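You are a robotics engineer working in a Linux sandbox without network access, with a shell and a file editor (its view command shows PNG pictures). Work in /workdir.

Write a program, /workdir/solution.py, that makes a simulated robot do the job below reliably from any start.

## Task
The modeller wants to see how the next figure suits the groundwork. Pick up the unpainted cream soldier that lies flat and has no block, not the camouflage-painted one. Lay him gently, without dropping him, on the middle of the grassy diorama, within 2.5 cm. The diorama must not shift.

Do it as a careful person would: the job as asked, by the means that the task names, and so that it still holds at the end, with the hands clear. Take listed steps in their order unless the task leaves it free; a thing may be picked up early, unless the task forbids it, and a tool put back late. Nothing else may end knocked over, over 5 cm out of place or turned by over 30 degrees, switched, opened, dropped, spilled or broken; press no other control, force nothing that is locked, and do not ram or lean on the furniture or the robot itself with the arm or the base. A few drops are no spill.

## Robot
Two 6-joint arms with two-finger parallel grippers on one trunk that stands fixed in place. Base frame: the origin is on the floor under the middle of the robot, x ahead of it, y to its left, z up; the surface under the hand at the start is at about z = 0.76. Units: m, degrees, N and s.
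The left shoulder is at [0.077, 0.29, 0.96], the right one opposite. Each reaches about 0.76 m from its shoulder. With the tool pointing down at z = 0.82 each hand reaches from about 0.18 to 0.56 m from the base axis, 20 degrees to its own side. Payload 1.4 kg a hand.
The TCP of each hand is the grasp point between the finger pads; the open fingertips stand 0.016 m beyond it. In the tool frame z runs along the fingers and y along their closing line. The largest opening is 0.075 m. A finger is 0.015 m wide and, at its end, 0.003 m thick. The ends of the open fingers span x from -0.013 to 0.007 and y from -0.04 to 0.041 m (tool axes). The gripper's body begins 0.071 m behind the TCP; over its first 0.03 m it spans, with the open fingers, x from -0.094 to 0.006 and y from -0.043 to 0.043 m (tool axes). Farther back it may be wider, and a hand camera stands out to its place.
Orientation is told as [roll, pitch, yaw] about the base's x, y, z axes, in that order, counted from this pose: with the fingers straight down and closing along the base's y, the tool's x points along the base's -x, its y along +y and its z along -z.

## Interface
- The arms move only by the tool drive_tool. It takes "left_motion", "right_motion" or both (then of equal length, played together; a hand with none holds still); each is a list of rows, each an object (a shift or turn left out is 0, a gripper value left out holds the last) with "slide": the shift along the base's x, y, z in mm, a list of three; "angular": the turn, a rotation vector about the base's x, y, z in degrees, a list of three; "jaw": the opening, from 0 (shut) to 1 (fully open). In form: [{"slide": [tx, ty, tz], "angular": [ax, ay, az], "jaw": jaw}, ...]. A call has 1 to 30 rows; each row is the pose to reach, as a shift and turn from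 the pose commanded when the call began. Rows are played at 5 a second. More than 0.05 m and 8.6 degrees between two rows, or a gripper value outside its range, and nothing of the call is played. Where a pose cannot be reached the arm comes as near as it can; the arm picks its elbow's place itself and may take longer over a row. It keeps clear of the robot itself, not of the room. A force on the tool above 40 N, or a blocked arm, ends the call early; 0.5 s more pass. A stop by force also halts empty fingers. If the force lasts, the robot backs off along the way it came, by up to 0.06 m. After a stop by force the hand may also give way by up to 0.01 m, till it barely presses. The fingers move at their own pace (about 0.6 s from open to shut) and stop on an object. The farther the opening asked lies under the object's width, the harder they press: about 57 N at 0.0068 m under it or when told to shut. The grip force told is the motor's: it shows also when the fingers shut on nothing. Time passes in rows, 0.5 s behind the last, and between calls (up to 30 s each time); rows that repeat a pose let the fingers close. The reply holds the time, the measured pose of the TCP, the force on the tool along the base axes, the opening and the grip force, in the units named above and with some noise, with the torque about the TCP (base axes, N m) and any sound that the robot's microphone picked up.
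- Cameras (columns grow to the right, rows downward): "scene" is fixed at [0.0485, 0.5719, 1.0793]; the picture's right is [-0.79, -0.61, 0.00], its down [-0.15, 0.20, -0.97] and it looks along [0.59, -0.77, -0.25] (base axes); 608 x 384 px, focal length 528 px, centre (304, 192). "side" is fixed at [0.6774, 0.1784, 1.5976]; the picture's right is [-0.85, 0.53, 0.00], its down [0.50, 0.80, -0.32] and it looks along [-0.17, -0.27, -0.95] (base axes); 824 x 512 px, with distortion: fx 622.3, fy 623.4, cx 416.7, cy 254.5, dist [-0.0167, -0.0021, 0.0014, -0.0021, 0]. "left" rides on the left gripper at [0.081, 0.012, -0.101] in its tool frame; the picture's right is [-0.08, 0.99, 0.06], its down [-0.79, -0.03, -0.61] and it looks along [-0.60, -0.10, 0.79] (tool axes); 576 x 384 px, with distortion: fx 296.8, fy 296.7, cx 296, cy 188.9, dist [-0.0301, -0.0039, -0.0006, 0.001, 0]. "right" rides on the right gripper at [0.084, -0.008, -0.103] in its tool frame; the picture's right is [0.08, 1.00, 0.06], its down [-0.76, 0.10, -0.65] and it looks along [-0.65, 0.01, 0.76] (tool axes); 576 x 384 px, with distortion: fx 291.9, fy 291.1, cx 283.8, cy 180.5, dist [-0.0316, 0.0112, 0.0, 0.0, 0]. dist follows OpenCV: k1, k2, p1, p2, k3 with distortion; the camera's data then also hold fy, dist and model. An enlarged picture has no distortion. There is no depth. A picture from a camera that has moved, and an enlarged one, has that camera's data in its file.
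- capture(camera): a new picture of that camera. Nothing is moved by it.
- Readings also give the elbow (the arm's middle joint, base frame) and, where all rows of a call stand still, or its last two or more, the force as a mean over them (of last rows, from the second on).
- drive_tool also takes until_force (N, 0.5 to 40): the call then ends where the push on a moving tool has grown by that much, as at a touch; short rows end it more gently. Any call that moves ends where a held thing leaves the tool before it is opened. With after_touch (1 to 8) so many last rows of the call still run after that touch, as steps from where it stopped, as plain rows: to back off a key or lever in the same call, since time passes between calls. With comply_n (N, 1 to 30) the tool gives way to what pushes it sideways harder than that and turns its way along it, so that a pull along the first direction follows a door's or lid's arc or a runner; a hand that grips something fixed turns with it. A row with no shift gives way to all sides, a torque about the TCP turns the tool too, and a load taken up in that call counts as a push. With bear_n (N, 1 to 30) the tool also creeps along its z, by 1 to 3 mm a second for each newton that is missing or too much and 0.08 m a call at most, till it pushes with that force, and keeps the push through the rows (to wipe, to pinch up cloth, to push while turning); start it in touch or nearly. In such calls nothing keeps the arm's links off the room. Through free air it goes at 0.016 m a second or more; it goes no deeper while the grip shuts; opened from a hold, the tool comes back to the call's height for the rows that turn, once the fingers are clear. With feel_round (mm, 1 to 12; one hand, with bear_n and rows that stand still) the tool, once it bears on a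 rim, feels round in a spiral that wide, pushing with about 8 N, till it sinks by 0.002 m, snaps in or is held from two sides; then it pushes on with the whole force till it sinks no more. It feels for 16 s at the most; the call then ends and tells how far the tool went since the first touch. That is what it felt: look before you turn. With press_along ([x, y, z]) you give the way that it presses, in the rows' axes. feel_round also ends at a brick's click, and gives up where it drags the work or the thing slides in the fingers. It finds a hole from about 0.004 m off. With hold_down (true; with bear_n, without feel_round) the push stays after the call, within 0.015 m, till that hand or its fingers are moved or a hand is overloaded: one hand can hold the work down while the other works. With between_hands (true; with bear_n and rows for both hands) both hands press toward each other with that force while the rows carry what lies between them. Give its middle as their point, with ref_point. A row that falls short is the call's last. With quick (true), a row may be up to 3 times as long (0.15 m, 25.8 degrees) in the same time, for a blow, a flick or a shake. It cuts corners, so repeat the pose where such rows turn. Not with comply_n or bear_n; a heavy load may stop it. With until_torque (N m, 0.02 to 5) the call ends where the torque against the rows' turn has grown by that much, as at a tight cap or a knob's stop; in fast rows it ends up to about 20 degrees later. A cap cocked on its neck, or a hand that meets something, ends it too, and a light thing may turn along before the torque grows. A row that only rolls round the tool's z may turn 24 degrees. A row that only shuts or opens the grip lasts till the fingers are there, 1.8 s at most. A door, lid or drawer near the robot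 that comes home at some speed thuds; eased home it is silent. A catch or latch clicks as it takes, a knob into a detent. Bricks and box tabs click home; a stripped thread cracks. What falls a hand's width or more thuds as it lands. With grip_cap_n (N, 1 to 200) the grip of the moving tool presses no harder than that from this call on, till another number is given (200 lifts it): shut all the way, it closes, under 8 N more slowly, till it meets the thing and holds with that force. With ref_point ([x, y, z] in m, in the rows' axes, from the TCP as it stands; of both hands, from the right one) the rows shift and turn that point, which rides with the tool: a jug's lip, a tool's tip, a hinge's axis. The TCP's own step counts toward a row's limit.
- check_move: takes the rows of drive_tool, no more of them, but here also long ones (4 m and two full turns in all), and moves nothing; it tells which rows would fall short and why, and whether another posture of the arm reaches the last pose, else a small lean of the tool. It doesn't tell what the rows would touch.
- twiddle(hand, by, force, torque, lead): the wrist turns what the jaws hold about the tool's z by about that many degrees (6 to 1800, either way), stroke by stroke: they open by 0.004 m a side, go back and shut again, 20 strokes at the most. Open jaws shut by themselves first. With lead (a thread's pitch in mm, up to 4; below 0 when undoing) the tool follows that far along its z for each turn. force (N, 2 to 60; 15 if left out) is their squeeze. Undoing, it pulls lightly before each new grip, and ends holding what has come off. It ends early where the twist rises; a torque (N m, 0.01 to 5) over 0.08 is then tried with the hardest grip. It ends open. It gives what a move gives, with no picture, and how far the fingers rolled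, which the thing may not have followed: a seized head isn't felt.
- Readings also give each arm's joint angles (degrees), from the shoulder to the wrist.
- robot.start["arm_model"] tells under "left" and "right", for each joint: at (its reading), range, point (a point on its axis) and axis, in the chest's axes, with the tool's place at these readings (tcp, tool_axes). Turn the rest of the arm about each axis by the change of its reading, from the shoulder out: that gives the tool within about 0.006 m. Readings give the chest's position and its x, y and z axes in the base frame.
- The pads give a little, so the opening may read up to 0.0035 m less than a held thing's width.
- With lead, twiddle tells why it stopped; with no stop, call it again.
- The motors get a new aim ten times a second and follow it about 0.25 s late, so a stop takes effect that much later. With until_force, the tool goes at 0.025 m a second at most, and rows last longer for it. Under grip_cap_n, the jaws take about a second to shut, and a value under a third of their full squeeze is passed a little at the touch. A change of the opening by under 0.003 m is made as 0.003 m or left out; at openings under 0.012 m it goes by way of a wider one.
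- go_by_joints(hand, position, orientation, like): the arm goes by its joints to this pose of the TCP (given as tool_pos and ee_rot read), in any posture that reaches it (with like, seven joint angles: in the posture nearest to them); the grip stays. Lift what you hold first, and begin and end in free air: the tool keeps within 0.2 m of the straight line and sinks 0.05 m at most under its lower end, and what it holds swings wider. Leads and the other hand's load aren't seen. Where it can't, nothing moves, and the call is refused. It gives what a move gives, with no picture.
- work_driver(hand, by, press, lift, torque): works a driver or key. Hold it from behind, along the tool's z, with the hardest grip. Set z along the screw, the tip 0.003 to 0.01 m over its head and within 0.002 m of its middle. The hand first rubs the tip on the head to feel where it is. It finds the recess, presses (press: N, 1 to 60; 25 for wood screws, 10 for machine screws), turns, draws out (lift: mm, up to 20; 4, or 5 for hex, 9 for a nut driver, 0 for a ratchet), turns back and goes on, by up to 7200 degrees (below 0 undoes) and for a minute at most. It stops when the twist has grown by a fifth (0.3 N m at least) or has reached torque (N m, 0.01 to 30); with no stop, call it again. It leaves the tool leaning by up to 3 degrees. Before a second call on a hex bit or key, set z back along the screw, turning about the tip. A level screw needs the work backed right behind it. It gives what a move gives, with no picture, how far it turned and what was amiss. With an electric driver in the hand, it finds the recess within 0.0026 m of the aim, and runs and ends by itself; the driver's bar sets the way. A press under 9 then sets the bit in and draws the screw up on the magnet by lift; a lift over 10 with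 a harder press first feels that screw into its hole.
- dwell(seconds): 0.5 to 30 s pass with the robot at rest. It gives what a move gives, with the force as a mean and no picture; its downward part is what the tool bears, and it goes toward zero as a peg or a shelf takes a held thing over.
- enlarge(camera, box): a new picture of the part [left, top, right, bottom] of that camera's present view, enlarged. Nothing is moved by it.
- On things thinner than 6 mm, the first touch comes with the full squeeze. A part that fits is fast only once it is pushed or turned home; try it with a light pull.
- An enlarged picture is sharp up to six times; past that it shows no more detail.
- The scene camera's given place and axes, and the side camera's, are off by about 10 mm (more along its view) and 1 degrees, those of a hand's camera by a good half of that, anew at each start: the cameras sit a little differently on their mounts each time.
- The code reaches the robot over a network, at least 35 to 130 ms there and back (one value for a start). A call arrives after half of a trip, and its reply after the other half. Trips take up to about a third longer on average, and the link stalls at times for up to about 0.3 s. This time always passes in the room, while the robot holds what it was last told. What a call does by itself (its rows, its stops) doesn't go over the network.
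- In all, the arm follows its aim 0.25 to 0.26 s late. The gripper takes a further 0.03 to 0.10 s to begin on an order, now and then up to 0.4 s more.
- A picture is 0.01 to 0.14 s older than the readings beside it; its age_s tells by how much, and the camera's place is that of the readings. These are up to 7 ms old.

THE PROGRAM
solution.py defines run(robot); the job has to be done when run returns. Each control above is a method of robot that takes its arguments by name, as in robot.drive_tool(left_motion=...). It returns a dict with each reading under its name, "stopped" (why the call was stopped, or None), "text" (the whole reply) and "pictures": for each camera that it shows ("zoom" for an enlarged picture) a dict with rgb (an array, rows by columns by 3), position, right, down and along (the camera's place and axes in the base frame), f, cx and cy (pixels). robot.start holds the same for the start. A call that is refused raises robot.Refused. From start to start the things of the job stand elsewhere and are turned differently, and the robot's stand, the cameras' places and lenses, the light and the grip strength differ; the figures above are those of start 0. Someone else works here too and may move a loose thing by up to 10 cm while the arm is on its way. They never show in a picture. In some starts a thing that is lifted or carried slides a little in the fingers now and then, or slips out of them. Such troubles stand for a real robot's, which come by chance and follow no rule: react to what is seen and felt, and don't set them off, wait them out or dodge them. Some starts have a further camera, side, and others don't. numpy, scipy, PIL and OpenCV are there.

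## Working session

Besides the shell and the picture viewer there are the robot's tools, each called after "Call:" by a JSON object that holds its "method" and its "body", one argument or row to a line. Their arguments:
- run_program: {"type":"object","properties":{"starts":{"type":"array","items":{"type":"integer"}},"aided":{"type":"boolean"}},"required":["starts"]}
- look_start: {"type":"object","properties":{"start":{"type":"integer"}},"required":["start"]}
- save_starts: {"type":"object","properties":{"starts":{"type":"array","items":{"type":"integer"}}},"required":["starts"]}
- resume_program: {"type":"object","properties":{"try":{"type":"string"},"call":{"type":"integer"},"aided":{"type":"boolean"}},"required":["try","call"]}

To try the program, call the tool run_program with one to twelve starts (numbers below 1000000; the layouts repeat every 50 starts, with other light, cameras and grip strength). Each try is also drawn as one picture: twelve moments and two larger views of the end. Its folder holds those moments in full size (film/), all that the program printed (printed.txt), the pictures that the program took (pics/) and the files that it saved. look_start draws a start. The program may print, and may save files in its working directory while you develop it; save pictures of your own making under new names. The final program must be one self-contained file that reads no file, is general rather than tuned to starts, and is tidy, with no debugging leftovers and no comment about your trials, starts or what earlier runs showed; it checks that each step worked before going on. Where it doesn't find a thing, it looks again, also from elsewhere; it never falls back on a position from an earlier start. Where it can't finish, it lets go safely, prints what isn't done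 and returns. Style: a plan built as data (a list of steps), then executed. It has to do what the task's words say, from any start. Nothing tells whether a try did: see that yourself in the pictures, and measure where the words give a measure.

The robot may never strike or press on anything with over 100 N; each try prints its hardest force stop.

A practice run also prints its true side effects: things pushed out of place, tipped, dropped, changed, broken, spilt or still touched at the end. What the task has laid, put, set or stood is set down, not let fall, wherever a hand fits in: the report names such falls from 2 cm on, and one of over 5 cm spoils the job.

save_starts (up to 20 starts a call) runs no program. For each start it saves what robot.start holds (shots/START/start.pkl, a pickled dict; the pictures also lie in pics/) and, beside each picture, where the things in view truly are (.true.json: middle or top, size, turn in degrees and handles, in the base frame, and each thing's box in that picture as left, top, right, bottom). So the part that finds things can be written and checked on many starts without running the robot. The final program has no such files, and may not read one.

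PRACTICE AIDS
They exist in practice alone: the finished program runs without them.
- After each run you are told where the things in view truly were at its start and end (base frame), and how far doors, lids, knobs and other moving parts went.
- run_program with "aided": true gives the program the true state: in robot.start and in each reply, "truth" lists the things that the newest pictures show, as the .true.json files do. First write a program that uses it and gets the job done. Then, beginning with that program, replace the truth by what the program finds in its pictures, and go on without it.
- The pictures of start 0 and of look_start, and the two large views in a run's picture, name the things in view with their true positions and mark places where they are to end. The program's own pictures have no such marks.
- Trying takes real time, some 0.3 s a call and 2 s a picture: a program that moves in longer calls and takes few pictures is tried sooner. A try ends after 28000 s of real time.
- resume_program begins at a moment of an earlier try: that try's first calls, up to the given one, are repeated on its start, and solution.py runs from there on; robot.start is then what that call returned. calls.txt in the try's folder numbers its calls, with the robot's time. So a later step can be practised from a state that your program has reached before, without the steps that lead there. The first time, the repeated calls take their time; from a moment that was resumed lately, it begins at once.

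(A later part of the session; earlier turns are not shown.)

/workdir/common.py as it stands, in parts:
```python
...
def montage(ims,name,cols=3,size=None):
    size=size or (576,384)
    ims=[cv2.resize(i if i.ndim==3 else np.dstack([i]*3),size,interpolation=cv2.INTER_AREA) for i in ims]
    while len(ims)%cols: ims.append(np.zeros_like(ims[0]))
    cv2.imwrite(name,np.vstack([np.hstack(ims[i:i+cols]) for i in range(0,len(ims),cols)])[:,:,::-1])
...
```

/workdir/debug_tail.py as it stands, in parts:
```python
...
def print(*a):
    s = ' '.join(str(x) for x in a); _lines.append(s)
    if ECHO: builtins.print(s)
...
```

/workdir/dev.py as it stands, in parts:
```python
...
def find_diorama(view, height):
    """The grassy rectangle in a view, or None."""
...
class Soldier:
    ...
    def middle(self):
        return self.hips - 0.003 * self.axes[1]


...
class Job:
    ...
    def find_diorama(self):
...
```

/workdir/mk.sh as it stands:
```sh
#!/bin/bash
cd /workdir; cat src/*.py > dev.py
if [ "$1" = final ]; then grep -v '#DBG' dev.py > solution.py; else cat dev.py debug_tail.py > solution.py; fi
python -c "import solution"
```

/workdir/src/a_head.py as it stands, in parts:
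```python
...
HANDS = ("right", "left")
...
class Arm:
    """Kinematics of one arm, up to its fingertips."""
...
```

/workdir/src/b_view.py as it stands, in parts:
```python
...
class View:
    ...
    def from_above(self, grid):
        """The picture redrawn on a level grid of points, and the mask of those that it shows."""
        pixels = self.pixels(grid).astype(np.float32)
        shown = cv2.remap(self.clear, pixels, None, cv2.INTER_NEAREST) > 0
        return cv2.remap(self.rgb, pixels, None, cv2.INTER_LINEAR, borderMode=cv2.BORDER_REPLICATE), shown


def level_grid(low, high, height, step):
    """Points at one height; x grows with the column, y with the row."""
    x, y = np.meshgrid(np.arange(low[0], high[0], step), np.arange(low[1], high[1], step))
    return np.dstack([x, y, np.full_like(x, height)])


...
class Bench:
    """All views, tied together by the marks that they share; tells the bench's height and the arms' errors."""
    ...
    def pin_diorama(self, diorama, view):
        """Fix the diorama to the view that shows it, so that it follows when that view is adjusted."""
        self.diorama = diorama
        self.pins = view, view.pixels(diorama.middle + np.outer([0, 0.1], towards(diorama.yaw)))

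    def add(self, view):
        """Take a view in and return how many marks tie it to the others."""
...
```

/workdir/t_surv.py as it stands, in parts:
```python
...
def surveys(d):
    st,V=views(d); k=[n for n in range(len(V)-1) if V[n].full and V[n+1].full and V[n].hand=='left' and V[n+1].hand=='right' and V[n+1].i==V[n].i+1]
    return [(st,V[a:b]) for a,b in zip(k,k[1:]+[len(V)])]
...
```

```bash
cd /workdir && cat src/e_route.py src/f_hand.py
```

```text
@dataclass
class Route:
    hand: str
    lean: float             # for both ends, so that he is laid as flat as he was taken
    grip_turn: float        # the hand's yaw against the soldier's
    spot: np.ndarray        # where he is laid, from the diorama's middle
    yaw: float              # the hand's yaw there


def reach_costs(bench, hand, places, yaws):
    """A table over LEANS and the places: zero where the hand can hover there, else infinite."""
    places = places * [1, 1, 0] + np.outer(np.full(len(yaws), bench.height + HOVER_HEIGHT), UP)
    return np.array([np.where(bench.solve(hand, places, tool_axes(yaws, lean))[1], 0, np.inf) for lean in LEANS])


def middle_spots(bench, hand):
    """The middle as a spot, the hand's yaw there, and a table of costs that grow as its reach gets scarce."""
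    spare, scarce = np.array([(15, 0), (8, 5), (0, 10), (-8, 14), (-16, 20), (-24, 30), (-30, 45)]).T
    yaw = heading(bench.diorama.middle - bench.arms[hand].points[0])
    places = bench.diorama.middle + np.outer(spare / 1000, towards(yaw))
    costs = reach_costs(bench, hand, places, np.full(len(places), yaw)) + scarce
    return np.zeros((1, 3)), [yaw], costs.min(axis=1, keepdims=True)


def relay_spots(bench, hand):
    """The same for spots on the grass from which the other hand can take him on to the middle."""
    middle, turns = bench.diorama.middle, np.arange(-40.0, 41.0, 10.0)
    grid = level_grid([-0.12, -0.12], [0.121, 0.121], 0, 0.03).reshape(-1, 3)
    grid = grid[bench.diorama.depth(middle + grid) > 0.035]
    spots, yaws = np.repeat(grid, len(turns), axis=0), np.tile(turns, len(grid))
    onward = np.array(LEANS)[:, None] + middle_spots(bench, OTHER[hand])[2]
    onward = (onward + reach_costs(bench, OTHER[hand], middle + spots, yaws)).min(axis=0)
    return spots, yaws, reach_costs(bench, hand, middle + spots, yaws) + onward


def choose_route(bench, hands, soldier):
    """The easiest way to the middle with one hand; failing that, to a spot that both hands reach."""
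    across = [(about + skew, 0.03 * skew ** 2) for about in (0, 180) for skew in range(-40, 41, 10)]
    lengthwise = [(about + skew, 40 + abs(skew)) for about in (-90, 90) for skew in (-10, 0, 10)]
    turns, awkward = np.array(across + lengthwise).T
    grips = {hand: reach_costs(bench, hand, soldier.hips, soldier.yaw + turns) + awkward for hand in hands}
    for spots_of in (middle_spots, relay_spots):
        routes = []
        for hand in hands:
            spots, yaws, lays = spots_of(bench, hand)
            routes += [(lean + grip.min() + lay.min(),
                        Route(hand, lean, turns[grip.argmin()], spots[lay.argmin()], yaws[lay.argmin()]))
                       for lean, grip, lay in zip(LEANS, grips[hand], lays)]
        cost, route = min(routes, key=lambda option: option[0])
        if np.isfinite(cost):
            return route
    return None


class Hand:
    """Moves one hand and takes its pictures."""

    def __init__(self, robot, name):
        self.robot, self.name, self.arm = robot, name, Arm(robot.start, name)
        self.reading = robot.start
        self.command = read_pose(robot.start, name)
        self.camera_offset = None

    @property
    def joints(self):
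        return read_joints(self.reading, self.name)

    @property
    def opening(self):
        return self.reading[self.name + "_opening"]

    @property
    def holding(self):
        return self.opening > 0.003 and self.reading[self.name + "_finger_force"] > GRIP_FORCE / 3

    def tip(self, bench):
        """Where the fingertips truly are."""
        return read_pose(self.reading, self.name)[0] + bench.hand_twist(self.name, self.joints)[3:]

    def short_of(self, point, distance):
        return point - distance * towards(heading(point - self.arm.points[0]))

    def drive(self, poses, jaw=None):
        """Command these fingertip poses, a row each."""
        origin, source = self.command
        rows = [{"slide": (1000 * (tip - origin - (axes - source) @ TIP)).tolist(),
                 "angular": np.degrees(turn_between(axes, source)).tolist(),
                 **({} if jaw is None else {"jaw": min(1.0, float(jaw) / FULL_OPENING)})} for tip, axes in poses]
        self.reading = self.robot.drive_tool(**{self.name + "_motion": rows}, grip_cap_n=GRIP_FORCE)
        self.command = poses[-1]
        trouble = self.reading["stopped"] or ("out of reach" in self.reading["text"] and "a pose was out of reach")
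        if trouble:
            self.command = read_pose(self.reading, self.name)
            raise StepFailed(trouble)

    def set_opening(self, opening):
        self.drive([self.command] * 6, opening)

    def move(self, bench, tip, axes, pace=0.018):
        """Ease along a straight line to a true pose, or as near as the arm gets, leading each joint by its friction."""
        here, tool = read_pose(self.reading, self.name)
        goal = bench.solve(self.name, tip, axes)[0]
        tip, axes, _ = self.arm.forward(goal)
        shift, swing = tip - here, turn_between(axes, tool)
        way = max(np.linalg.norm(shift), 0.3 * np.linalg.norm(swing), 0.006 * np.abs(goal - self.joints).max())
        share = (1 - np.cos(np.linspace(0, np.pi, int(np.clip(way / pace + 2, 6, 30)))))[:, None] / 2
        path = self.arm.solve(here + share * shift, turn(share * swing) @ tool, LEAST_ELBOW - 10)[0]
        lead = np.clip(self.arm.solve(*self.command, LEAST_ELBOW - 10)[0] - path[0], -FRICTION, FRICTION)
        poses = []
        for before, joints in zip(path, path[1:]):
            lead = np.clip(lead + 3 * (joints - before), -FRICTION, FRICTION)
            poses.append(self.arm.forward(joints + lead)[:2])
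        self.drive(poses + poses[-1:])
        here, tool = read_pose(self.reading, self.name)
        print("   moved", self.name, len(poses), ((here - tip) * 1000).round(1), self.joints) #DBG
        # The robot does not tell its commanded pose, so a part of each miss is put down to that.
        self.command = self.command[0] + 0.35 * (here - tip), turn(0.35 * turn_between(tool, axes)) @ self.command[1]

    def move_to(self, bench, pose):
        self.move(bench, np.array(pose[:3]), tool_axes(*pose[3:]))

    def rise(self, bench, height):
        twist = bench.hand_twist(self.name, self.joints)
        axes = turn(twist[:3]) @ read_pose(self.reading, self.name)[1]
        self.move(bench, np.r_[self.tip(bench)[:2], height], axes, pace=0.008)

    def sink(self, bench, height):
        """Bring the fingertips down to a height without pressing; returns how far over it they have stopped."""
        log = [] #DBG
        while (gap := self.tip(bench)[2] - height) > 0.0025:
            log.append((gap, read_pose(self.reading, self.name)[0][2] - self.command[0][2])) #DBG
            if read_pose(self.reading, self.name)[0][2] - self.command[0][2] > 0.017:
                print("The sink is blocked", (np.array(log).T * 1000).round(1)) #DBG
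                return gap
            self.drive([(self.command[0] - np.clip(0.4 * gap - 0.001, 0.0012, 0.005) * UP, self.command[1])])
        print("sink gap, lag", (np.array(log).T * 1000).round(1)) #DBG
        # The big joints move in jerks, so the wrist alone makes the last millimetres.
        wrist = self.joints[3]
        log = [] #DBG
        for _ in range(12):
            gap, motion = self.tip(bench)[2] - height, np.radians(self.arm.forward(self.joints)[2][:, 3])
            log.append((gap * 1000, wrist - self.joints[3])) #DBG
            if abs(gap) < 0.0005 or abs(wrist - self.joints[3]) > 1.5:
                break
            nod = np.clip(-gap / motion[5], -0.5, 0.5)
            wrist += nod
            self.drive([(self.command[0] + nod * motion[3:], turn(nod * motion[:3]) @ self.command[1])])
        print("touch gap, lag", np.array(log).T.round(1)) #DBG
        return gap

    def picture(self, box=None):
        rows, columns, _ = self.robot.start["pictures"][self.name]["rgb"].shape
        reply = self.robot.enlarge(camera=self.name, box=box or [0, 0, columns, rows])
        return {**self.reading, "pictures": reply["pictures"]}

    def view(self, box=None):
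        return View(self.picture(box), self.name, self.camera_offset)

    def zoom(self, wide, point, radius):
        """An enlarged view round a point of a wide view from the same pose."""
        size = np.array(wide.rgb.shape[1::-1])
        half = size / 2 * np.clip(2 * wide.matrix[0, 0] * radius / np.linalg.norm(point - wide.position) / size[0], 0.17, 1)
        centre = np.clip(wide.pixels(point), half, size - half)
        view = self.view(np.r_[centre - half, centre + half].round().astype(int).tolist())
        view.set_twist(wide.twist)
        return view
```

```bash
cd /workdir && cat src/g_job.py; cat debug_tail.py; cat rep.py
```

```text
class Job:
    """The steps of the job. Each raises StepFailed unless it has its result."""

    def __init__(self, robot):
        self.hands = {name: Hand(robot, name) for name in HANDS}
        self.arms = {name: hand.arm for name, hand in self.hands.items()}
        self.bench = Bench(self.arms)
        self.lookout = 0
        self.overviews = []
        self.soldier = self.route = self.hand = None
        self.hang = 0.0             # how far the held soldier reaches below TIP
        self.laid = False

    def calibrate(self):
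        for spots in BARE_SPOTS:
            for name, hand in self.hands.items():
                if hand.camera_offset is None:
                    hand.move_to(self.bench, spots[name])
                    pictures = []
                    for opening in (0, FULL_OPENING):
                        hand.set_opening(opening)
                        pictures.append(hand.picture(FINGER_BOX))
                    hand.camera_offset = camera_offset(name, *pictures)
                    print("offset", name, hand.camera_offset) #DBG
        if any(hand.camera_offset is None for hand in self.hands.values()):
            raise StepFailed("a camera does not show its fingertips")

    def not_seen(self, what):
        """The failure for a thing that does not show; the next survey is made from elsewhere."""
        self.lookout = (self.lookout + 1) % len(LOOKOUTS)
        return StepFailed(f"{what} is not to be seen from here")

    def survey(self):
        for name, pose in LOOKOUTS[self.lookout].items():
            self.hands[name].move_to(self.bench, pose)
        self.bench = Bench(self.arms)
        self.overviews = [self.hands[name].view() for name in ("left", "right")]
        if sum(self.bench.add(view) for view in self.overviews) < LEAST_TIES:
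            raise self.not_seen("the bench")
        print("survey ties", sum(len(t[1]) for t in self.bench.ties)) #DBG

    def find_diorama(self):
        for wide in self.overviews:
            diorama = find_diorama(wide, self.bench.height)
            if diorama:
                self.bench.pin_diorama(diorama, wide)
                self.bench.add(self.hands[wide.hand].zoom(wide, diorama.middle, 0.22))
                self.bench.pin_diorama(find_diorama(wide, self.bench.height) or self.bench.diorama, wide)
                print("diorama", wide.hand, self.bench.diorama, np.round(diorama.stats, 2)) #DBG
                return
        raise self.not_seen("the diorama")

    def find_soldier(self):
        guesses = [(fit_soldier(wide, guess), wide) for wide in self.overviews
                   for guess in soldier_guesses(wide, self.bench, *WORK_AREA, 6)]
        for guess, wide in sorted(guesses, key=lambda option: -option[0].likeness)[:5]:
            close = self.hands[wide.hand].zoom(wide, guess.hips, 0.12)
            soldier = fit_soldier(close, guess)
            print("guess", wide.hand, guess, soldier.likeness) #DBG
            if soldier.likeness > LIKENESS:
                self.bench.add(close)
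                self.soldier = fit_soldier(close, soldier)
                return
        raise self.not_seen("the cream soldier")

    def choose(self):
        self.route = choose_route(self.bench, HANDS, self.soldier)
        print(self.route) #DBG
        if self.route is None:
            raise StepFailed("no hand reaches from the soldier to the diorama")
        self.hand, idle = self.hands[self.route.hand], self.hands[OTHER[self.route.hand]]
        side = SIDE[idle.name]
        idle.move_to(self.bench, (0.30, 0.30 * side, 1.07, -30 * side, 25))

    def sight_soldier(self):
        """Find him again from close by, near where he was."""
        view = self.hand.view()
        if self.bench.add(view) < LEAST_TIES:
            raise StepFailed("the close view does not match the survey")
        hips = self.soldier.hips
        guesses = soldier_guesses(view, self.bench, hips - 0.07, hips + 0.07, 2)
        guesses.append(replace(self.soldier, hips=np.r_[hips[:2], self.bench.ground(hips)[0]]))
        soldier = most_alike(fit_soldier(view, guess) for guess in guesses)
        print("sight", soldier, "tip", self.hand.tip(self.bench)) #DBG
        if (soldier.likeness < LIKENESS - 0.05 or level_distance(soldier.hips, hips) > 0.025
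                or abs(towards(soldier.yaw + 90) @ towards(self.soldier.yaw)) > 0.25):
            raise StepFailed("the soldier is no longer where he was")
        self.soldier = soldier

    def grip_pose(self, height, back=0.0):
        return (self.hand.short_of(self.soldier.hips, DRIFT + 0.002 + back) + height * UP,
                tool_axes(self.soldier.yaw + self.route.grip_turn, self.route.lean))

    def approach(self):
        self.hand.move(self.bench, *self.grip_pose(0.095, back=0.03))
        self.sight_soldier()
        self.route = choose_route(self.bench, [self.hand.name], self.soldier) or self.route
        print(self.route) #DBG
        room = abs(self.bench.diorama.depth(self.soldier.hips))
        self.hand.set_opening(np.clip(room + 0.002, 0.025, 0.036) + 0.05 * np.sin(np.radians(self.route.grip_turn)) ** 2)
        for tolerance in (0.002, 0.0025, 0.003, 0.005):
            self.hand.move(self.bench, *self.grip_pose(HOVER_HEIGHT), pace=0.008)
            self.sight_soldier()
            tip, axes = self.grip_pose(HOVER_HEIGHT)
            miss = tip - self.hand.tip(self.bench)
            if abs(miss @ axes[:, 1]) < tolerance and level_distance(miss, 0) < 2.5 * tolerance:
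                return
        raise StepFailed("the fingers do not come over the soldier")

    def grip(self):
        if self.hand.sink(self.bench, self.soldier.hips[2] + GRIP_HEIGHT) > 0.0025:
            raise StepFailed("the fingers met something on their way down")
        self.laid = False
        self.hand.set_opening(0)
        self.hang = self.hand.tip(self.bench)[2] - self.soldier.hips[2]
        print("grip", self.hand.opening, self.hand.reading[self.hand.name + "_finger_force"], (1000 * (self.hand.tip(self.bench) - self.soldier.hips)).round(1)) #DBG
        if not self.hand.holding or self.hand.opening < 0.009:
            raise StepFailed("the fingers do not hold him by his sides")

    def still_held(self):
        if not self.hand.holding:
            raise StepFailed("the soldier has slipped out of the fingers")

    def lift(self):
        self.hand.rise(self.bench, self.bench.height + HOVER_HEIGHT)
        self.still_held()

    def lay_pose(self):
        """Where the hand hovers for his middle to come down on the spot, leaning a little more to reach a far one."""
        laid = replace(self.soldier, yaw=self.route.yaw - self.route.grip_turn)
        hips = self.bench.diorama.middle + self.route.spot + laid.hips - laid.middle
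        for short in np.arange(0, 0.03, 0.003):
            for lean in self.route.lean + np.array([0, 2, 4]):
                pose = (np.r_[self.hand.short_of(hips, DRIFT + 0.002 + short)[:2], self.bench.height + HOVER_HEIGHT],
                        tool_axes(self.route.yaw, lean))
                if self.bench.solve(self.hand.name, *pose)[1]:
                    print("   lay pose short", short, "lean", lean) #DBG
                    return pose
        raise StepFailed("the hand does not reach the spot")

    def carry(self):
        for tolerance in (0.008, 0.010, 0.015):
            self.hand.move(self.bench, *self.lay_pose(), pace=0.010)
            self.still_held()
            if self.bench.add(self.hand.view()) < LEAST_TIES:
                raise StepFailed("the view over the diorama does not match the survey")
            print("over", (1000 * (self.hand.tip(self.bench) - self.lay_pose()[0])).round(1), self.hand.opening) #DBG
            if level_distance(self.hand.tip(self.bench), self.lay_pose()[0]) < tolerance:
                return
        raise StepFailed("the hand does not come over the spot")

    def lay(self):
        self.hand.sink(self.bench, self.bench.ground(self.hand.tip(self.bench))[0] + self.hang)
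        self.still_held()
        self.hand.set_opening(self.hand.opening + 0.02)
        if self.hand.holding:
            raise StepFailed("the fingers did not open")
        self.laid = True

    def withdraw(self):
        if self.hand.tip(self.bench)[2] < self.bench.height + 0.07:
            self.hand.rise(self.bench, self.bench.height + 0.08)
        self.hand.move_to(self.bench, LOOKOUTS[self.lookout][self.hand.name])
        self.hand.set_opening(FULL_OPENING)
        self.hand = None

    def check(self):
        off = level_distance(self.soldier.middle, self.bench.diorama.middle)
        if off > ON_THE_MIDDLE or not self.laid:
            raise StepFailed(f"he is {off * 100:.1f} cm from the middle and has yet to be laid on it")
        print(f"The soldier lies {off * 100:.1f} cm from the middle of the diorama.")

    def let_go(self):
        """Set down whatever is held where it is, and take the hand away."""
        if self.hand and self.hand.holding:
            self.lay()
        if self.hand:
            self.withdraw()


@dataclass
class Step:
    name: str
    action: Callable
    again_from: str = "survey the bench"      # where the plan goes on if this step fails


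def build_plan(job):
    return [
        Step("match the cameras to the fingertips", job.calibrate, "match the cameras to the fingertips"),
        Step("survey the bench", job.survey),
        Step("find the diorama", job.find_diorama),
        Step("find the cream soldier", job.find_soldier),
        Step("choose the hand and its way", job.choose),
        Step("bring the fingers over him", job.approach),
        Step("grip him at the hips", job.grip),
        Step("lift him", job.lift),
        Step("carry him over the diorama", job.carry, "survey the result"),
        Step("lay him down", job.lay),
        Step("take the hand away", job.withdraw, "survey the result"),
        Step("survey the result", job.survey, "survey the result"),
        Step("find the diorama again", job.find_diorama, "survey the result"),
        Step("find the soldier again", job.find_soldier, "survey the result"),
        Step("see him lie on the middle", job.check, "choose the hand and its way"),
    ]


def run(robot):
    job = Job(robot)
    plan = build_plan(job)
    names = [step.name for step in plan]

    def worked(step):
        try:
            print("--", step.name) #DBG
            step.action()
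        except (StepFailed, robot.Refused) as trouble:
            print(f"Could not yet {step.name}: {trouble}.")
            return False
        return True

    at = setbacks = 0
    while at < len(plan) and setbacks < PATIENCE:
        if worked(plan[at]):
            at += 1
        else:
            worked(Step("let go", job.let_go))
            at, setbacks = names.index(plan[at].again_from), setbacks + 1
    if at < len(plan):
        print("Not done: " + "; ".join(names[at:]) + ".")


import builtins, pickle, time, traceback
np.set_printoptions(suppress=True, linewidth=250, precision=4, legacy='1.25')
_lines = []
def print(*a):
    s = ' '.join(str(x) for x in a); _lines.append(s)
    if ECHO: builtins.print(s)
ECHO = False
class Recorder:
    def __init__(s, robot):
        s.robot, s.start, s.Refused, s.calls = robot, robot.start, robot.Refused, []
        s.T = {t['name']: t for t in robot.start.get('truth', [])}
    def __getattr__(s, name):
        def call(**kw):
            r = getattr(s.robot, name)(**kw); s.calls.append((name, kw, r))
            for t in r.get('truth', []):
                o = s.T.get(t['name'])
                if o and 'centre' in t and np.linalg.norm(np.subtract(t['centre'], o['centre'])) > .0005:
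                    print('   TRUTH', len(s.calls), t['name'], t['centre'], t.get('yaw'), t.get('tilt'), 'by', np.subtract(t['centre'], o['centre']))
                s.T[t['name']] = t
            return r
        return call
_run = run
def run(robot):
    r = Recorder(robot); t = time.process_time()
    try: _run(r)
    except Exception: print('CRASH', traceback.format_exc())
    finally:
        pickle.dump((r.start, r.calls), open('calls.pkl', 'wb')); open('out.txt', 'w').write('\n'.join(_lines) + '\n')
        builtins.print('\n'.join(l[:110] if not l.startswith('CRASH') else l for l in _lines if l.startswith(('Could', 'Not', 'The', 'CRASH'))), 'cpu %.0f' % (time.process_time() - t))
import sys,glob,re,pickle,numpy as np
np.set_printoptions(suppress=True,linewidth=220,precision=1)
for d in sorted(glob.glob(f'runs/{sys.argv[1]}_start*')):
    L=open(d+'/out.txt').read(); st,C=pickle.load(open(d+'/calls.pkl','rb'))
    print(d[5:],[f'{h[0]}{l}/{g}' for h,l,g in re.findall(r"hand='(\w+)', lean=(\d+), grip_turn=(-?\d+)",L)],'like',[x[:4] for x in re.findall(r'sight .*likeness=([\d.]+)',L)],'grip',re.findall(r'\ngrip ([\d.]+) [\d.]+ (.*)',L),'overs',L.count('\nover'),end=' ')
    for g,l in re.findall(r'touch gap, lag \[\[(.*)\]\n \[(.*)\]\]',L): print('t(%s,%s)'%(g.split()[-1],l.split()[-1]),end=' ')
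    if 'truth' in st:
        T={t['name']:t for t in st['truth']}; T0=dict(T); held=False
        for n,kw,r in C:
            old=dict(T); T.update({t['name']:t for t in r.get('truth',[])})
            for k in T: T0.setdefault(k,T[k])
            if n=='drive_tool':
                h='left' if 'left_motion' in kw else 'right'; now=r[h+'_opening']>.003 and r[h+'_finger_force']>5
                if held and not now: print('release',1000*np.subtract(T['unpainted figurine']['centre'],old['unpainted figurine']['centre']),end=' ')
                held=now
        print('off',1000*np.subtract(T['unpainted figurine']['centre'],T['grassy diorama']['centre'])[:2],'moved',{k:(1000*np.subtract(T[k]['centre'],T0[k]['centre'])).round().tolist() for k in T if k!='unpainted figurine' and 'centre' in T[k] and np.abs(np.subtract(T[k]['centre'],T0[k]['centre'])).max()>(.0005 if 'dio' in k else .0015)},end='')
    print()
```

```bash
cd /workdir && cat t_pics.py t_surv.py t_calls.py; cut -c1-220 runs/010_start200/out.txt | head -90
```

```text
import sys,glob
from common import *
ims=[]
for a in sys.argv[1:]:
    s,ks=a.split(':')
    st,C=pickle.load(open(sorted(glob.glob(f'runs/*_start{s}'))[-1]+'/calls.pkl','rb'))
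    E=[i for i,c in enumerate(C,1) if c[0]=='enlarge']; print(s,E)
    for k in ks.split(','):
        i=E[int(k)]; im=C[i-1][2]['pictures']['zoom']['rgb'][::-1,::-1].copy(); cv2.putText(im,f'{s}:{i}',(5,25),0,.8,(255,0,255),2); ims.append(im)
montage(ims,'v/a.png',3,(480,320))
import sys,glob,os
from common import *; from dev import *
np.set_printoptions(suppress=True,linewidth=220,precision=1)
def views(d):
    st,C=pickle.load(open(d+'/calls.pkl','rb')); last={}; T={t['name']:t for t in st.get('truth',[])}; P=[]
    for i,(n,kw,r) in enumerate(C,1):
        T={**T,**{t['name']:t for t in r.get('truth',[])}}
        if n=='drive_tool': last['left' if 'left_motion' in kw else 'right']=r
        elif n=='enlarge': P.append((i,kw['camera'],kw['box'],{**last[kw['camera']],'pictures':r['pictures']},T))
    off={h:camera_offset(h,*[p[3] for p in P if p[1]==h and p[2]==FINGER_BOX][-2:]) for h in HANDS}; V=[]
    for i,h,box,r,T in P:
        if box!=FINGER_BOX: v=View(r,h,off[h]); v.i,v.full,v.truth=i,box==[0,0,576,384],T; V.append(v)
    return st,V
def surveys(d):
    st,V=views(d); k=[n for n in range(len(V)-1) if V[n].full and V[n+1].full and V[n].hand=='left' and V[n+1].hand=='right' and V[n+1].i==V[n].i+1]
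    return [(st,V[a:b]) for a,b in zip(k,k[1:]+[len(V)])]
if __name__=='__main__':
  ims=[]
  for d in sorted(glob.glob(f'runs/{sys.argv[1]}_*')):
    S=surveys(d)
    for st,V in (S[0],S[-1] if '216' not in d else S[1]):
        B=Bench({h:Arm(st,h) for h in HANDS}); B.add(V[0]); B.add(V[1]); D=find_diorama(V[0],B.height); B.pin_diorama(D,V[0]); B.add(V[2]); B.add(V[3])
        T=V[3].truth; f=np.array(T['unpainted figurine']['centre']); tr=np.array(T['grassy diorama']['centre'])-f
        so=most_alike(fit_soldier(V[3],g) for g in soldier_guesses(V[3],B,f-.08,f+.08,2))
        print(d[-3:],'dz %.1f'%((B.height-T['blue paper towel']['centre'][2])*1000),'sol',(so.middle-f)[:2]*1000,end=' ')
        for v in V[:3]:
            D=find_diorama(v,B.height)
            print('|',None if D is None else ((D.middle-so.middle-tr)[:2]*1000,round(float(D.stats[0]),2),round(float(getattr(D,'scale',1)),3)),end=' ')
            if D and v is V[2]:
                im,e,dep=D.dbg; im=im.copy(); im[abs(dep)<.001]=255,0,0; y,x=np.unravel_index(dep.argmax(),dep.shape); y,x=map(int,ndimage.center_of_mass(dep>0))
                c=lambda a: np.pad(a,((90,90),(90,90),(0,0)))[y:y+180,x:x+180]
                ims.append(np.hstack([c(im),c(np.dstack([np.uint8(127+127*e)]*3))]))
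        print()
  montage(ims,'v/a.png',4,(400,200))
import sys,glob
from common import *; from dev import *
np.set_printoptions(suppress=True,linewidth=220,precision=1)
st,C=pickle.load(open(sorted(glob.glob(f'runs/*_start{sys.argv[1]}'))[-1]+'/calls.pkl','rb'))
for i,(n,kw,r) in enumerate(C,1):
    if not int(sys.argv[2])<=i<=int(sys.argv[3]): continue
    if n!='drive_tool': print(i,n,kw); continue
    h='left' if 'left_motion' in kw else 'right'
    print(i,h[0],len(kw[h+'_motion']),r['time'],read_pose(r,h)[0]*1000,r[h+'_ee_rot'],read_joints(r,h),r[h+'_opening'],r[h+'_finger_force'],r[h+'_wrist_force'],r['stopped'] or '')
-- match the cameras to the fingertips
   moved right 8 [ 1.  -0.8  0.9] [ 21.7   1.6 115.1  67.7  88.3  21.7]
offset right [-0.0102 -0.004   0.0056]
   moved left 7 [-0.5  0.2  0.6] [ 22.2   1.5 115.3  67.7  88.5  21.9]
offset left [ 0.0062 -0.0023 -0.0039]
-- survey the bench
   moved left 12 [ 0.5 -0.8 -4.4] [21.8 -0.7 81.7 84.5 95.5 21.2]
   moved right 15 [-1.5 -1.1 -1.4] [30.4 13.1 72.8 81.7 97.4 29.4]
survey ties 97
-- find the diorama
diorama left Diorama(middle=array([0.5982, 0.1147, 0.7725]), yaw=87.19474225615052, size=array([0.2406, 0.1652])) [ 0.95  0.71 -0.7 ]
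-- find the cream soldier
guess left Soldier(hips=array([ 0.6455, -0.063 ,  0.7595]), yaw=-0.7401921648458161, face=1, size=0.929765352525781, likeness=0.7642463188524102) 0.8163060126609283
-- choose the hand and its way
Route(hand='right', lean=42, grip_turn=0.0, spot=array([0., 0., 0.]), yaw=37.66573650540139)
   moved left 18 [-1.2  0.7 -0.4] [ -4.7 -14.1  91.1  80.2  77.1 -32.2]
-- bring the fingers over him
   moved right 19 [-0.3  0.2 -1.2] [ 27.2  49.8  63.9  26.  109.6  20.1]
sight Soldier(hips=array([ 0.6494, -0.0679,  0.7572]), yaw=-0.22067105047182922, face=1, size=1.0651452312882137, likeness=0.8600936223144627) tip [ 0.6042 -0.0625  0.8538]
Route(hand='right', lean=42, grip_turn=0.0, spot=array([0., 0., 0.]), yaw=37.15420268792355)
   moved right 11 [0.5 0.8 2.2] [ 24.7  63.3  52.   22.9 107.7  15.7]
sight Soldier(hips=array([ 0.6522, -0.0684,  0.7565]), yaw=-0.6587122502687723, face=1, size=1.0276091422147067, likeness=0.8662994768206682) tip [ 0.6472 -0.0677  0.7969]
   moved right 5 [-1.7  0.2  1. ] [ 24.4  63.6  51.4  23.6 106.9  15.3]
sight Soldier(hips=array([ 0.6524, -0.0684,  0.7561]), yaw=-0.7391991511419, face=1, size=1.025073221013325, likeness=0.860364995391146) tip [ 0.6472 -0.0694  0.795 ]
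-- grip him at the hips
sink gap, lag [[34.8 27.9 23.  20.2 14.8 12.5  3.4  3.3  3.7  4.2  2.8]
 [ 6.3  4.3  4.3  6.6  6.2  8.9  3.7  4.8  6.5  8.2  8. ]]
touch gap, lag [[ 0.9 -1.2 -0.6 -2.  -0.7 -0.9 -1.  -1.3  0.2]
 [ 0.   0.7  0.2  0.9  0.7  0.4  0.9  0.6  0.9]]
   TRUTH 44 unpainted figurine [0.657, -0.078, 0.767] -95.0 90 by [ 0.     0.003 -0.001]
grip 0.0126 11.4 [2.8 2.1 2.7]
-- lift him
   TRUTH 45 unpainted figurine [0.656, -0.078, 0.795] -95.0 91 by [-0.001  0.     0.028]
   moved right 5 [-0.3 -0.7 -6.3] [ 24.3  65.1  51.   20.9 106.8  15.2]
-- carry him over the diorama
   lay pose short 0.006 lean 46
   TRUTH 46 unpainted figurine [0.605, 0.092, 0.804] -58.0 88 by [-0.051  0.17   0.009]
   moved right 20 [ 0.4 -0.5  1.9] [36.9 72.7 36.1 23.  90.3 -3.7]
Could not yet carry him over the diorama: the view over the diorama does not match the survey.
-- let go
   TRUTH 48 unpainted figurine [0.606, 0.093, 0.804] -58.0 88 by [0.001 0.001 0.   ]
   TRUTH 49 unpainted figurine [0.606, 0.093, 0.8] -58.0 88 by [ 0.     0.    -0.004]
   TRUTH 50 unpainted figurine [0.605, 0.093, 0.793] -58.0 88 by [-0.001  0.    -0.007]
   TRUTH 51 unpainted figurine [0.605, 0.093, 0.788] -58.0 88 by [ 0.     0.    -0.005]
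   TRUTH 52 unpainted figurine [0.606, 0.093, 0.784] -58.0 88 by [ 0.001  0.    -0.004]
sink gap, lag [[21.1 20.8 17.4 10.4  4.8]
 [ 7.2 11.9 13.5 11.5  9. ]]
   TRUTH 53 unpainted figurine [0.605, 0.093, 0.783] -56.0 86 by [-0.001  0.    -0.001]
   TRUTH 53 grassy diorama [0.617, 0.11, 0.771] 86.0 0 by [0.001 0.    0.   ]
touch gap, lag [[ 2.3 -0. ]
 [ 0.  -0.4]]
   TRUTH 54 unpainted figurine [0.606, 0.091, 0.78] -56.0 90 by [ 0.001 -0.002 -0.003]
   TRUTH 55 unpainted figurine [0.607, 0.092, 0.78] -56.0 90 by [0.001 0.001 0.   ]
   TRUTH 55 grassy diorama [0.618, 0.111, 0.771] 86.0 0 by [0.001 0.001 0.   ]
   moved right 8 [-0.8 -0.5 -6.8] [37.  68.5 35.9 28.3 90.1 -3.9]
   moved right 22 [1.2 0.8 4.5] [31.2 12.  71.5 80.8 98.3 26.5]
-- survey the result
   moved left 19 [ 1.5 -1.5 -0.1] [22.9 -0.6 79.4 84.8 96.7 23.2]
   moved right 5 [0.3 0.6 3.6] [31.  11.9 71.8 80.8 97.9 25.9]
survey ties 106
-- find the diorama again
diorama left Diorama(middle=array([0.6007, 0.1152, 0.7715]), yaw=87.43069904373709, size=array([0.24  , 0.1656])) [ 1.    0.65 -0.7 ]
-- find the soldier again
guess right Soldier(hips=array([0.5903, 0.0977, 0.7715]), yaw=35.28840288552783, face=1, size=0.9990346185691087, likeness=0.7620552414527849) 0.7888707501030604
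-- see him lie on the middle
Could not yet see him lie on the middle: he is 2.2 cm from the middle and has yet to be laid on it.
-- let go
-- choose the hand and its way
Route(hand='left', lean=28, grip_turn=-10.0, spot=array([0., 0., 0.]), yaw=-19.264518899476503)
   moved right 21 [-1.3  0.1 -0.1] [ -3.6 -15.3  92.6  79.6  76.9 -34. ]
-- bring the fingers over him
   moved left 19 [-0.7 -0.3  1.6] [ 24.1  50.2  53.   55.6 111.1  45.7]
sight Soldier(hips=array([0.5986, 0.0959, 0.7655]), yaw=34.27636119008826, face=1, size=0.9584987060350799, likeness=0.8099083047889453) tip [0.5558 0.1115 0.8686]
Route(hand='left', lean=32, grip_turn=-10.0, spot=array([0., 0., 0.]), yaw=-18.889528167123963)
   moved left 10 [-1.1  1.3  1. ] [ 24.6  62.   46.6  47.  113.4  44.5]
sight Soldier(hips=array([0.597 , 0.0942, 0.7646]), yaw=33.82003243572816, face=1, size=0.9466725237301742, likeness=0.7740544644919419) tip [0.5939 0.0988 0.8026]
   moved left 5 [ 2.  -0.4  2.1] [ 24.9  62.5  45.3  47.5 113.5  44.4]
sight Soldier(hips=array([0.5962, 0.0941, 0.7643]), yaw=33.73242301702693, face=1, size=0.9455302994735001, likeness=0.763270246257761) tip [0.5948 0.0949 0.804 ]
-- grip him at the hips
sink gap, lag [[35.8 30.9 27.9 22.3 18.1 11.7  9.3  6.8  7.   5.   4.5]
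 [ 5.7  5.8  7.9  7.2  8.   6.6  7.9  8.1 10.1  9.9 10.6]]
   TRUTH 83 unpainted figurine [0.608, 0.091, 0.78] -57.0 90 by [ 0.001 -0.001  0.   ]
   TRUTH 87 unpainted figurine [0.609, 0.092, 0.78] -58.0 90 by [0.001 0.001 0.   ]
   TRUTH 87 grassy diorama [0.619, 0.112, 0.771] 86.0 0 by [0.001 0.001 0.   ]
Could not yet grip him at the hips: stopped in row 1 (left hand): the force on the tool passed its limit at 40 N (the readings are from after the stop); the commanded pose is now the measured one.
-- let go
   moved left 9 [-0.   0.8  1.4] [ 25.   61.5  41.3  51.2 114.1  44. ]
   moved left 22 [ 1.1 -0.1  1.1] [21.8 -1.2 79.1 85.1 96.3 21.3]
-- survey the bench
   moved left 5 [-0.9 -0.1  1. ] [21.9 -1.3 79.3 85.3 96.  21.2]
```

```bash
cd /workdir && python t_pics.py 200:4,5,9,11 216:10,11 && sed -n 90,140p runs/010_start200/out.txt | cut -c1-200
```

```text
200 [3, 5, 8, 10, 13, 14, 15, 16, 19, 22, 24, 47, 60, 61, 62, 63, 66, 69, 71, 93, 94, 95, 96, 99, 102, 119, 142, 143, 144, 145]
216 [3, 5, 8, 10, 13, 14, 15, 16, 19, 22, 38, 55, 56, 57, 58]
   moved left 5 [-0.9 -0.1  1. ] [21.9 -1.3 79.3 85.3 96.  21.2]
   moved right 21 [ 1.3  0.4 -3.6] [32.  12.3 73.2 79.7 98.4 27.9]
survey ties 100
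-- find the diorama
diorama left Diorama(middle=array([0.6039, 0.119 , 0.7711]), yaw=87.7768210352198, size=array([0.241 , 0.1664])) [ 1.    0.67 -0.69]
-- find the cream soldier
guess right Soldier(hips=array([0.5942, 0.1009, 0.7711]), yaw=33.556492126566155, face=1, size=1.003644411662273, likeness=0.7516339129686129) 0.7887696411737516
-- choose the hand and its way
Route(hand='left', lean=28, grip_turn=-10.0, spot=array([0., 0., 0.]), yaw=-18.871129033098306)
   moved right 21 [ 0.3 -0.  -0.3] [ -3.6 -15.6  92.8  79.4  77.4 -33.8]
-- bring the fingers over him
   moved left 19 [-0.6 -1.5  0.2] [ 23.7  49.8  54.   54.4 110.3  44. ]
sight Soldier(hips=array([0.6016, 0.0972, 0.7653]), yaw=32.82917868297508, face=1, size=0.9560502215396542, likeness=0.8085436698075513) tip [0.5579 0.1156 0.8669]
Route(hand='left', lean=32, grip_turn=-10.0, spot=array([0., 0., 0.]), yaw=-18.57249136865874)
   moved left 10 [-0.1 -0.8  5.5] [ 24.6  61.6  46.3  46.6 112.9  42.9]
sight Soldier(hips=array([0.6006, 0.0963, 0.7649]), yaw=32.586326480174414, face=1, size=0.9496289191322004, likeness=0.7728178851823386) tip [0.5983 0.0984 0.8081]
-- grip him at the hips
sink gap, lag [[39.2 33.5 30.  23.1 19.8 15.3  8.6  6.7  5.9  5.2]
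 [ 7.5  6.8  8.4  6.5  8.2  8.7  7.   7.4  8.4  9. ]]
   TRUTH 113 grassy diorama [0.619, 0.112, 0.77] 86.0 0 by [ 0.     0.    -0.001]
   TRUTH 114 unpainted figurine [0.609, 0.091, 0.78] -62.0 90 by [ 0.    -0.001  0.   ]
   TRUTH 114 grassy diorama [0.619, 0.112, 0.771] 86.0 0 by [0.    0.    0.001]
   TRUTH 115 unpainted figurine [0.61, 0.092, 0.78] -62.0 90 by [0.001 0.001 0.   ]
touch gap, lag [[ 1.9 -1.2 -1.3  0.2]
 [ 0.   0.7  0.5  0.3]]
   TRUTH 116 unpainted figurine [0.61, 0.092, 0.781] -80.0 88 by [0.    0.    0.001]
   TRUTH 116 grassy diorama [0.62, 0.112, 0.77] 86.0 0 by [ 0.001  0.    -0.001]
grip 0.0112 17.6 [1.8 1.4 3.5]
-- lift him
   TRUTH 117 unpainted figurine [0.608, 0.093, 0.795] -80.0 88 by [-0.002  0.001  0.014]
   TRUTH 117 grassy diorama [0.62, 0.112, 0.771] 86.0 0 by [0.    0.    0.001]
   moved left 5 [-0.9 -0.  -5.3] [ 24.6  64.3  46.8  43.5 113.2  42.5]
-- carry him over the diorama
   lay pose short 0.0 lean 32
   TRUTH 118 unpainted figurine [0.612, 0.114, 0.796] -121.0 89 by [0.004 0.021 0.001]
   moved left 26 [-0.8  1.  -5. ] [18.2 56.7 62.3 27.5 90.   0. ]
   lay pose short 0.0 lean 32
over [-1.6  1.1 -6.8] 0.0112
   lay pose short 0.0 lean 32
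-- lay him down
   TRUTH 121 unpainted figurine [0.612, 0.114, 0.793] -121.0 89 by [ 0.     0.    -0.003]
   TRUTH 122 unpainted figurine [0.613, 0.114, 0.792] -121.0 89 by [ 0.001  0.    -0.001]
   TRUTH 123 unpainted figurine [0.613, 0.113, 0.792] -121.0 89 by [ 0.    -0.001  0.   ]
   TRUTH 124 unpainted figurine [0.614, 0.113, 0.793] -121.0 88 by [0.001 0.    0.001]
   TRUTH 125 unpainted figurine [0.615, 0.113, 0.791] -121.0 88 by [ 0.001  0.    -0.002]
   TRUTH 126 unpainted figurine [0.616, 0.112, 0.791] -121.0 88 by [ 0.001 -0.001  0.   ]
   TRUTH 127 unpainted figurine [0.617, 0.112, 0.79] -121.0 88 by [ 0.001  0.    -0.001]
   TRUTH 128 unpainted figurine [0.616, 0.113, 0.787] -121.0 88 by [-0.001  0.001 -0.003]
   TRUTH 129 unpainted figurine [0.616, 0.113, 0.786] -121.0 88 by [ 0.     0.    -0.001]
   TRUTH 130 unpainted figurine [0.616, 0.113, 0.785] -121.0 88 by [ 0.     0.    -0.001]
   TRUTH 131 unpainted figurine [0.616, 0.113, 0.784] -121.0 88 by [ 0.     0.    -0.001]
```

View /workdir/v/a.png

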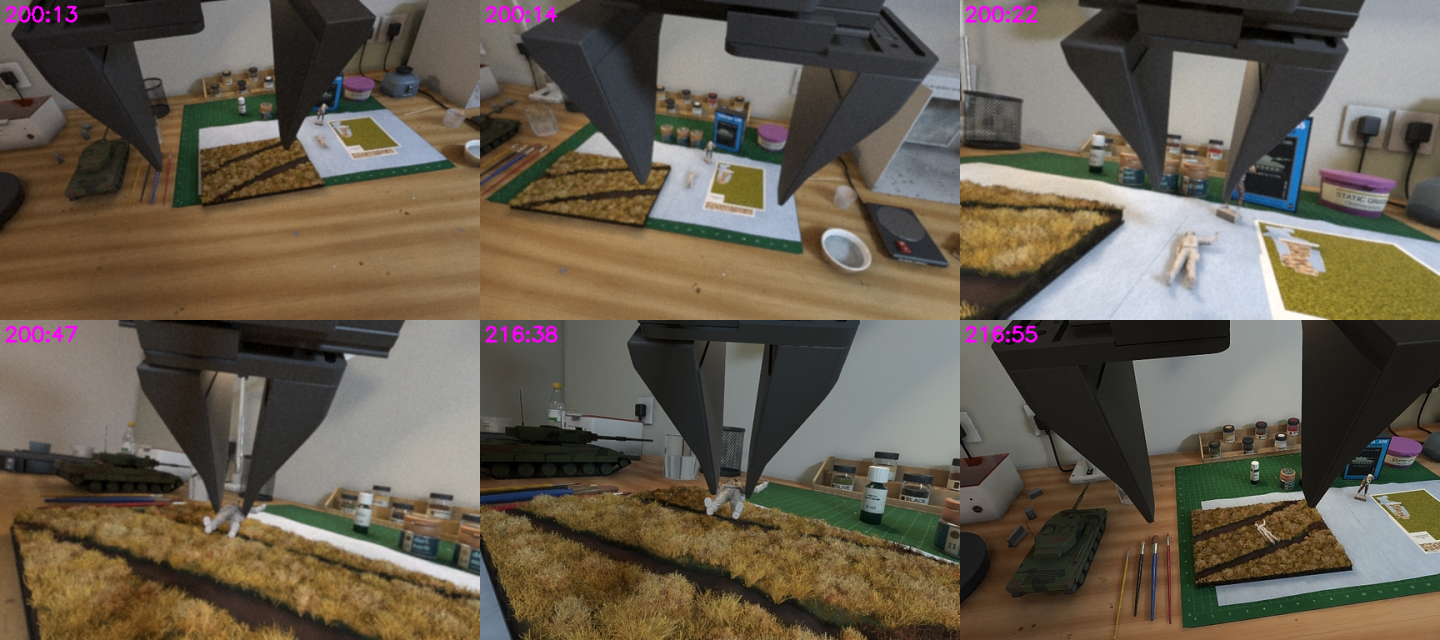

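```bash
cd /workdir && ./mk.sh && cat > t_ties.py <<'E'
import sys
from t_surv import *
ims=[]
for d in sorted(sum([glob.glob(f'runs/{a}_*') for a in sys.argv[1:]],[])):
  try: S=surveys(d)
  except Exception as e: print(d,e); continue
  for st,V in S[:1]:
    B=Bench({h:Arm(st,h) for h in HANDS}); out=[]
    for k,v in enumerate(V):
        n0=len(B.ties); B.add(v)
        out.append(f"{v.i}{v.hand[0]}{'' if v.full else 'z'}:{[len(t[1]) for t in B.ties[n0:]]}")
        if k==1:
            D=find_diorama(V[0],B.height); B.pin_diorama(D,V[0])
    print(d[5:],' '.join(out[1:]).replace(', ',','))
    g=level_grid(B.diorama.middle-.15,B.diorama.middle+.15,B.diorama.middle[2],.0007)
    for v in (V[2],V[-1]):
        im,sh=v.from_above(g); ims.append(im*sh[...,None])
montage(ims[-12:],'v/a.png',4,(400,400))
E
python t_ties.py 009 010
```

```text
009_start200 14r:[93] 15lz:[112,46] 16rz:[18,39,69] 19r:[18,23,71,94] 22r:[15,17,64,80,107] 42r:[12,18,24]
009_start202 14r:[229] 15lz:[369,60] 16rz:[69,94,26] 19l:[134,166,93,138] 22l:[75,108,28,128,236] 42l:[65,15,87]
009_start213 14r:[222] 15lz:[150,46] 16rz:[64,86] 19l:[94,101,18,99] 22l:[59,44,62,51] 24l:[59,58,54,61,113] 45l:[10,18]
009_start216 14r:[196] 15lz:[315,84] 16rz:[76,121] 19r:[85,182,33,126] 22r:[57,74,97,157] 42r:[19,50,27,21]
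009_start220 14r:[177] 15lz:[315,148] 16rz:[62,138,54] 19r:[77,189,55,154] 22r:[58,135,41,148,180] 43r:[36,76,54,12,40,22] 45r:[42,79,67,10,47,23,239]
009_start232 14r:[156] 15lz:[293,61] 16rz:[45,48,17] 19l:[40,27,32,86] 22l:[36,32,14,93,117] 24l:[36,29,15,84,106,165]
010_start200 14r:[97] 15lz:[120,44] 16lz:[37,20,100] 19r:[19,23,59,50] 22r:[11,12,50,62,100] 24r:[13,13,51,62,87,161] 47r:[10]
010_start202 14r:[249] 15lz:[377,80] 16rz:[67,113,23] 19l:[139,168,80,127] 22l:[61,102,26,105,169] 39l:[46,10,68]
010_start216 14r:[199] 15lz:[309,91] 16rz:[83,119,10] 19r:[70,113,14,113] 22r:[46,51,67,82] 38r:[19,14]
010_start220 14r:[172] 15lz:[305,146] 16rz:[52,144,57] 19r:[74,179,75,129] 22r:[54,118,52,132,171] 38r:[28,60,43,10,44,19]
```

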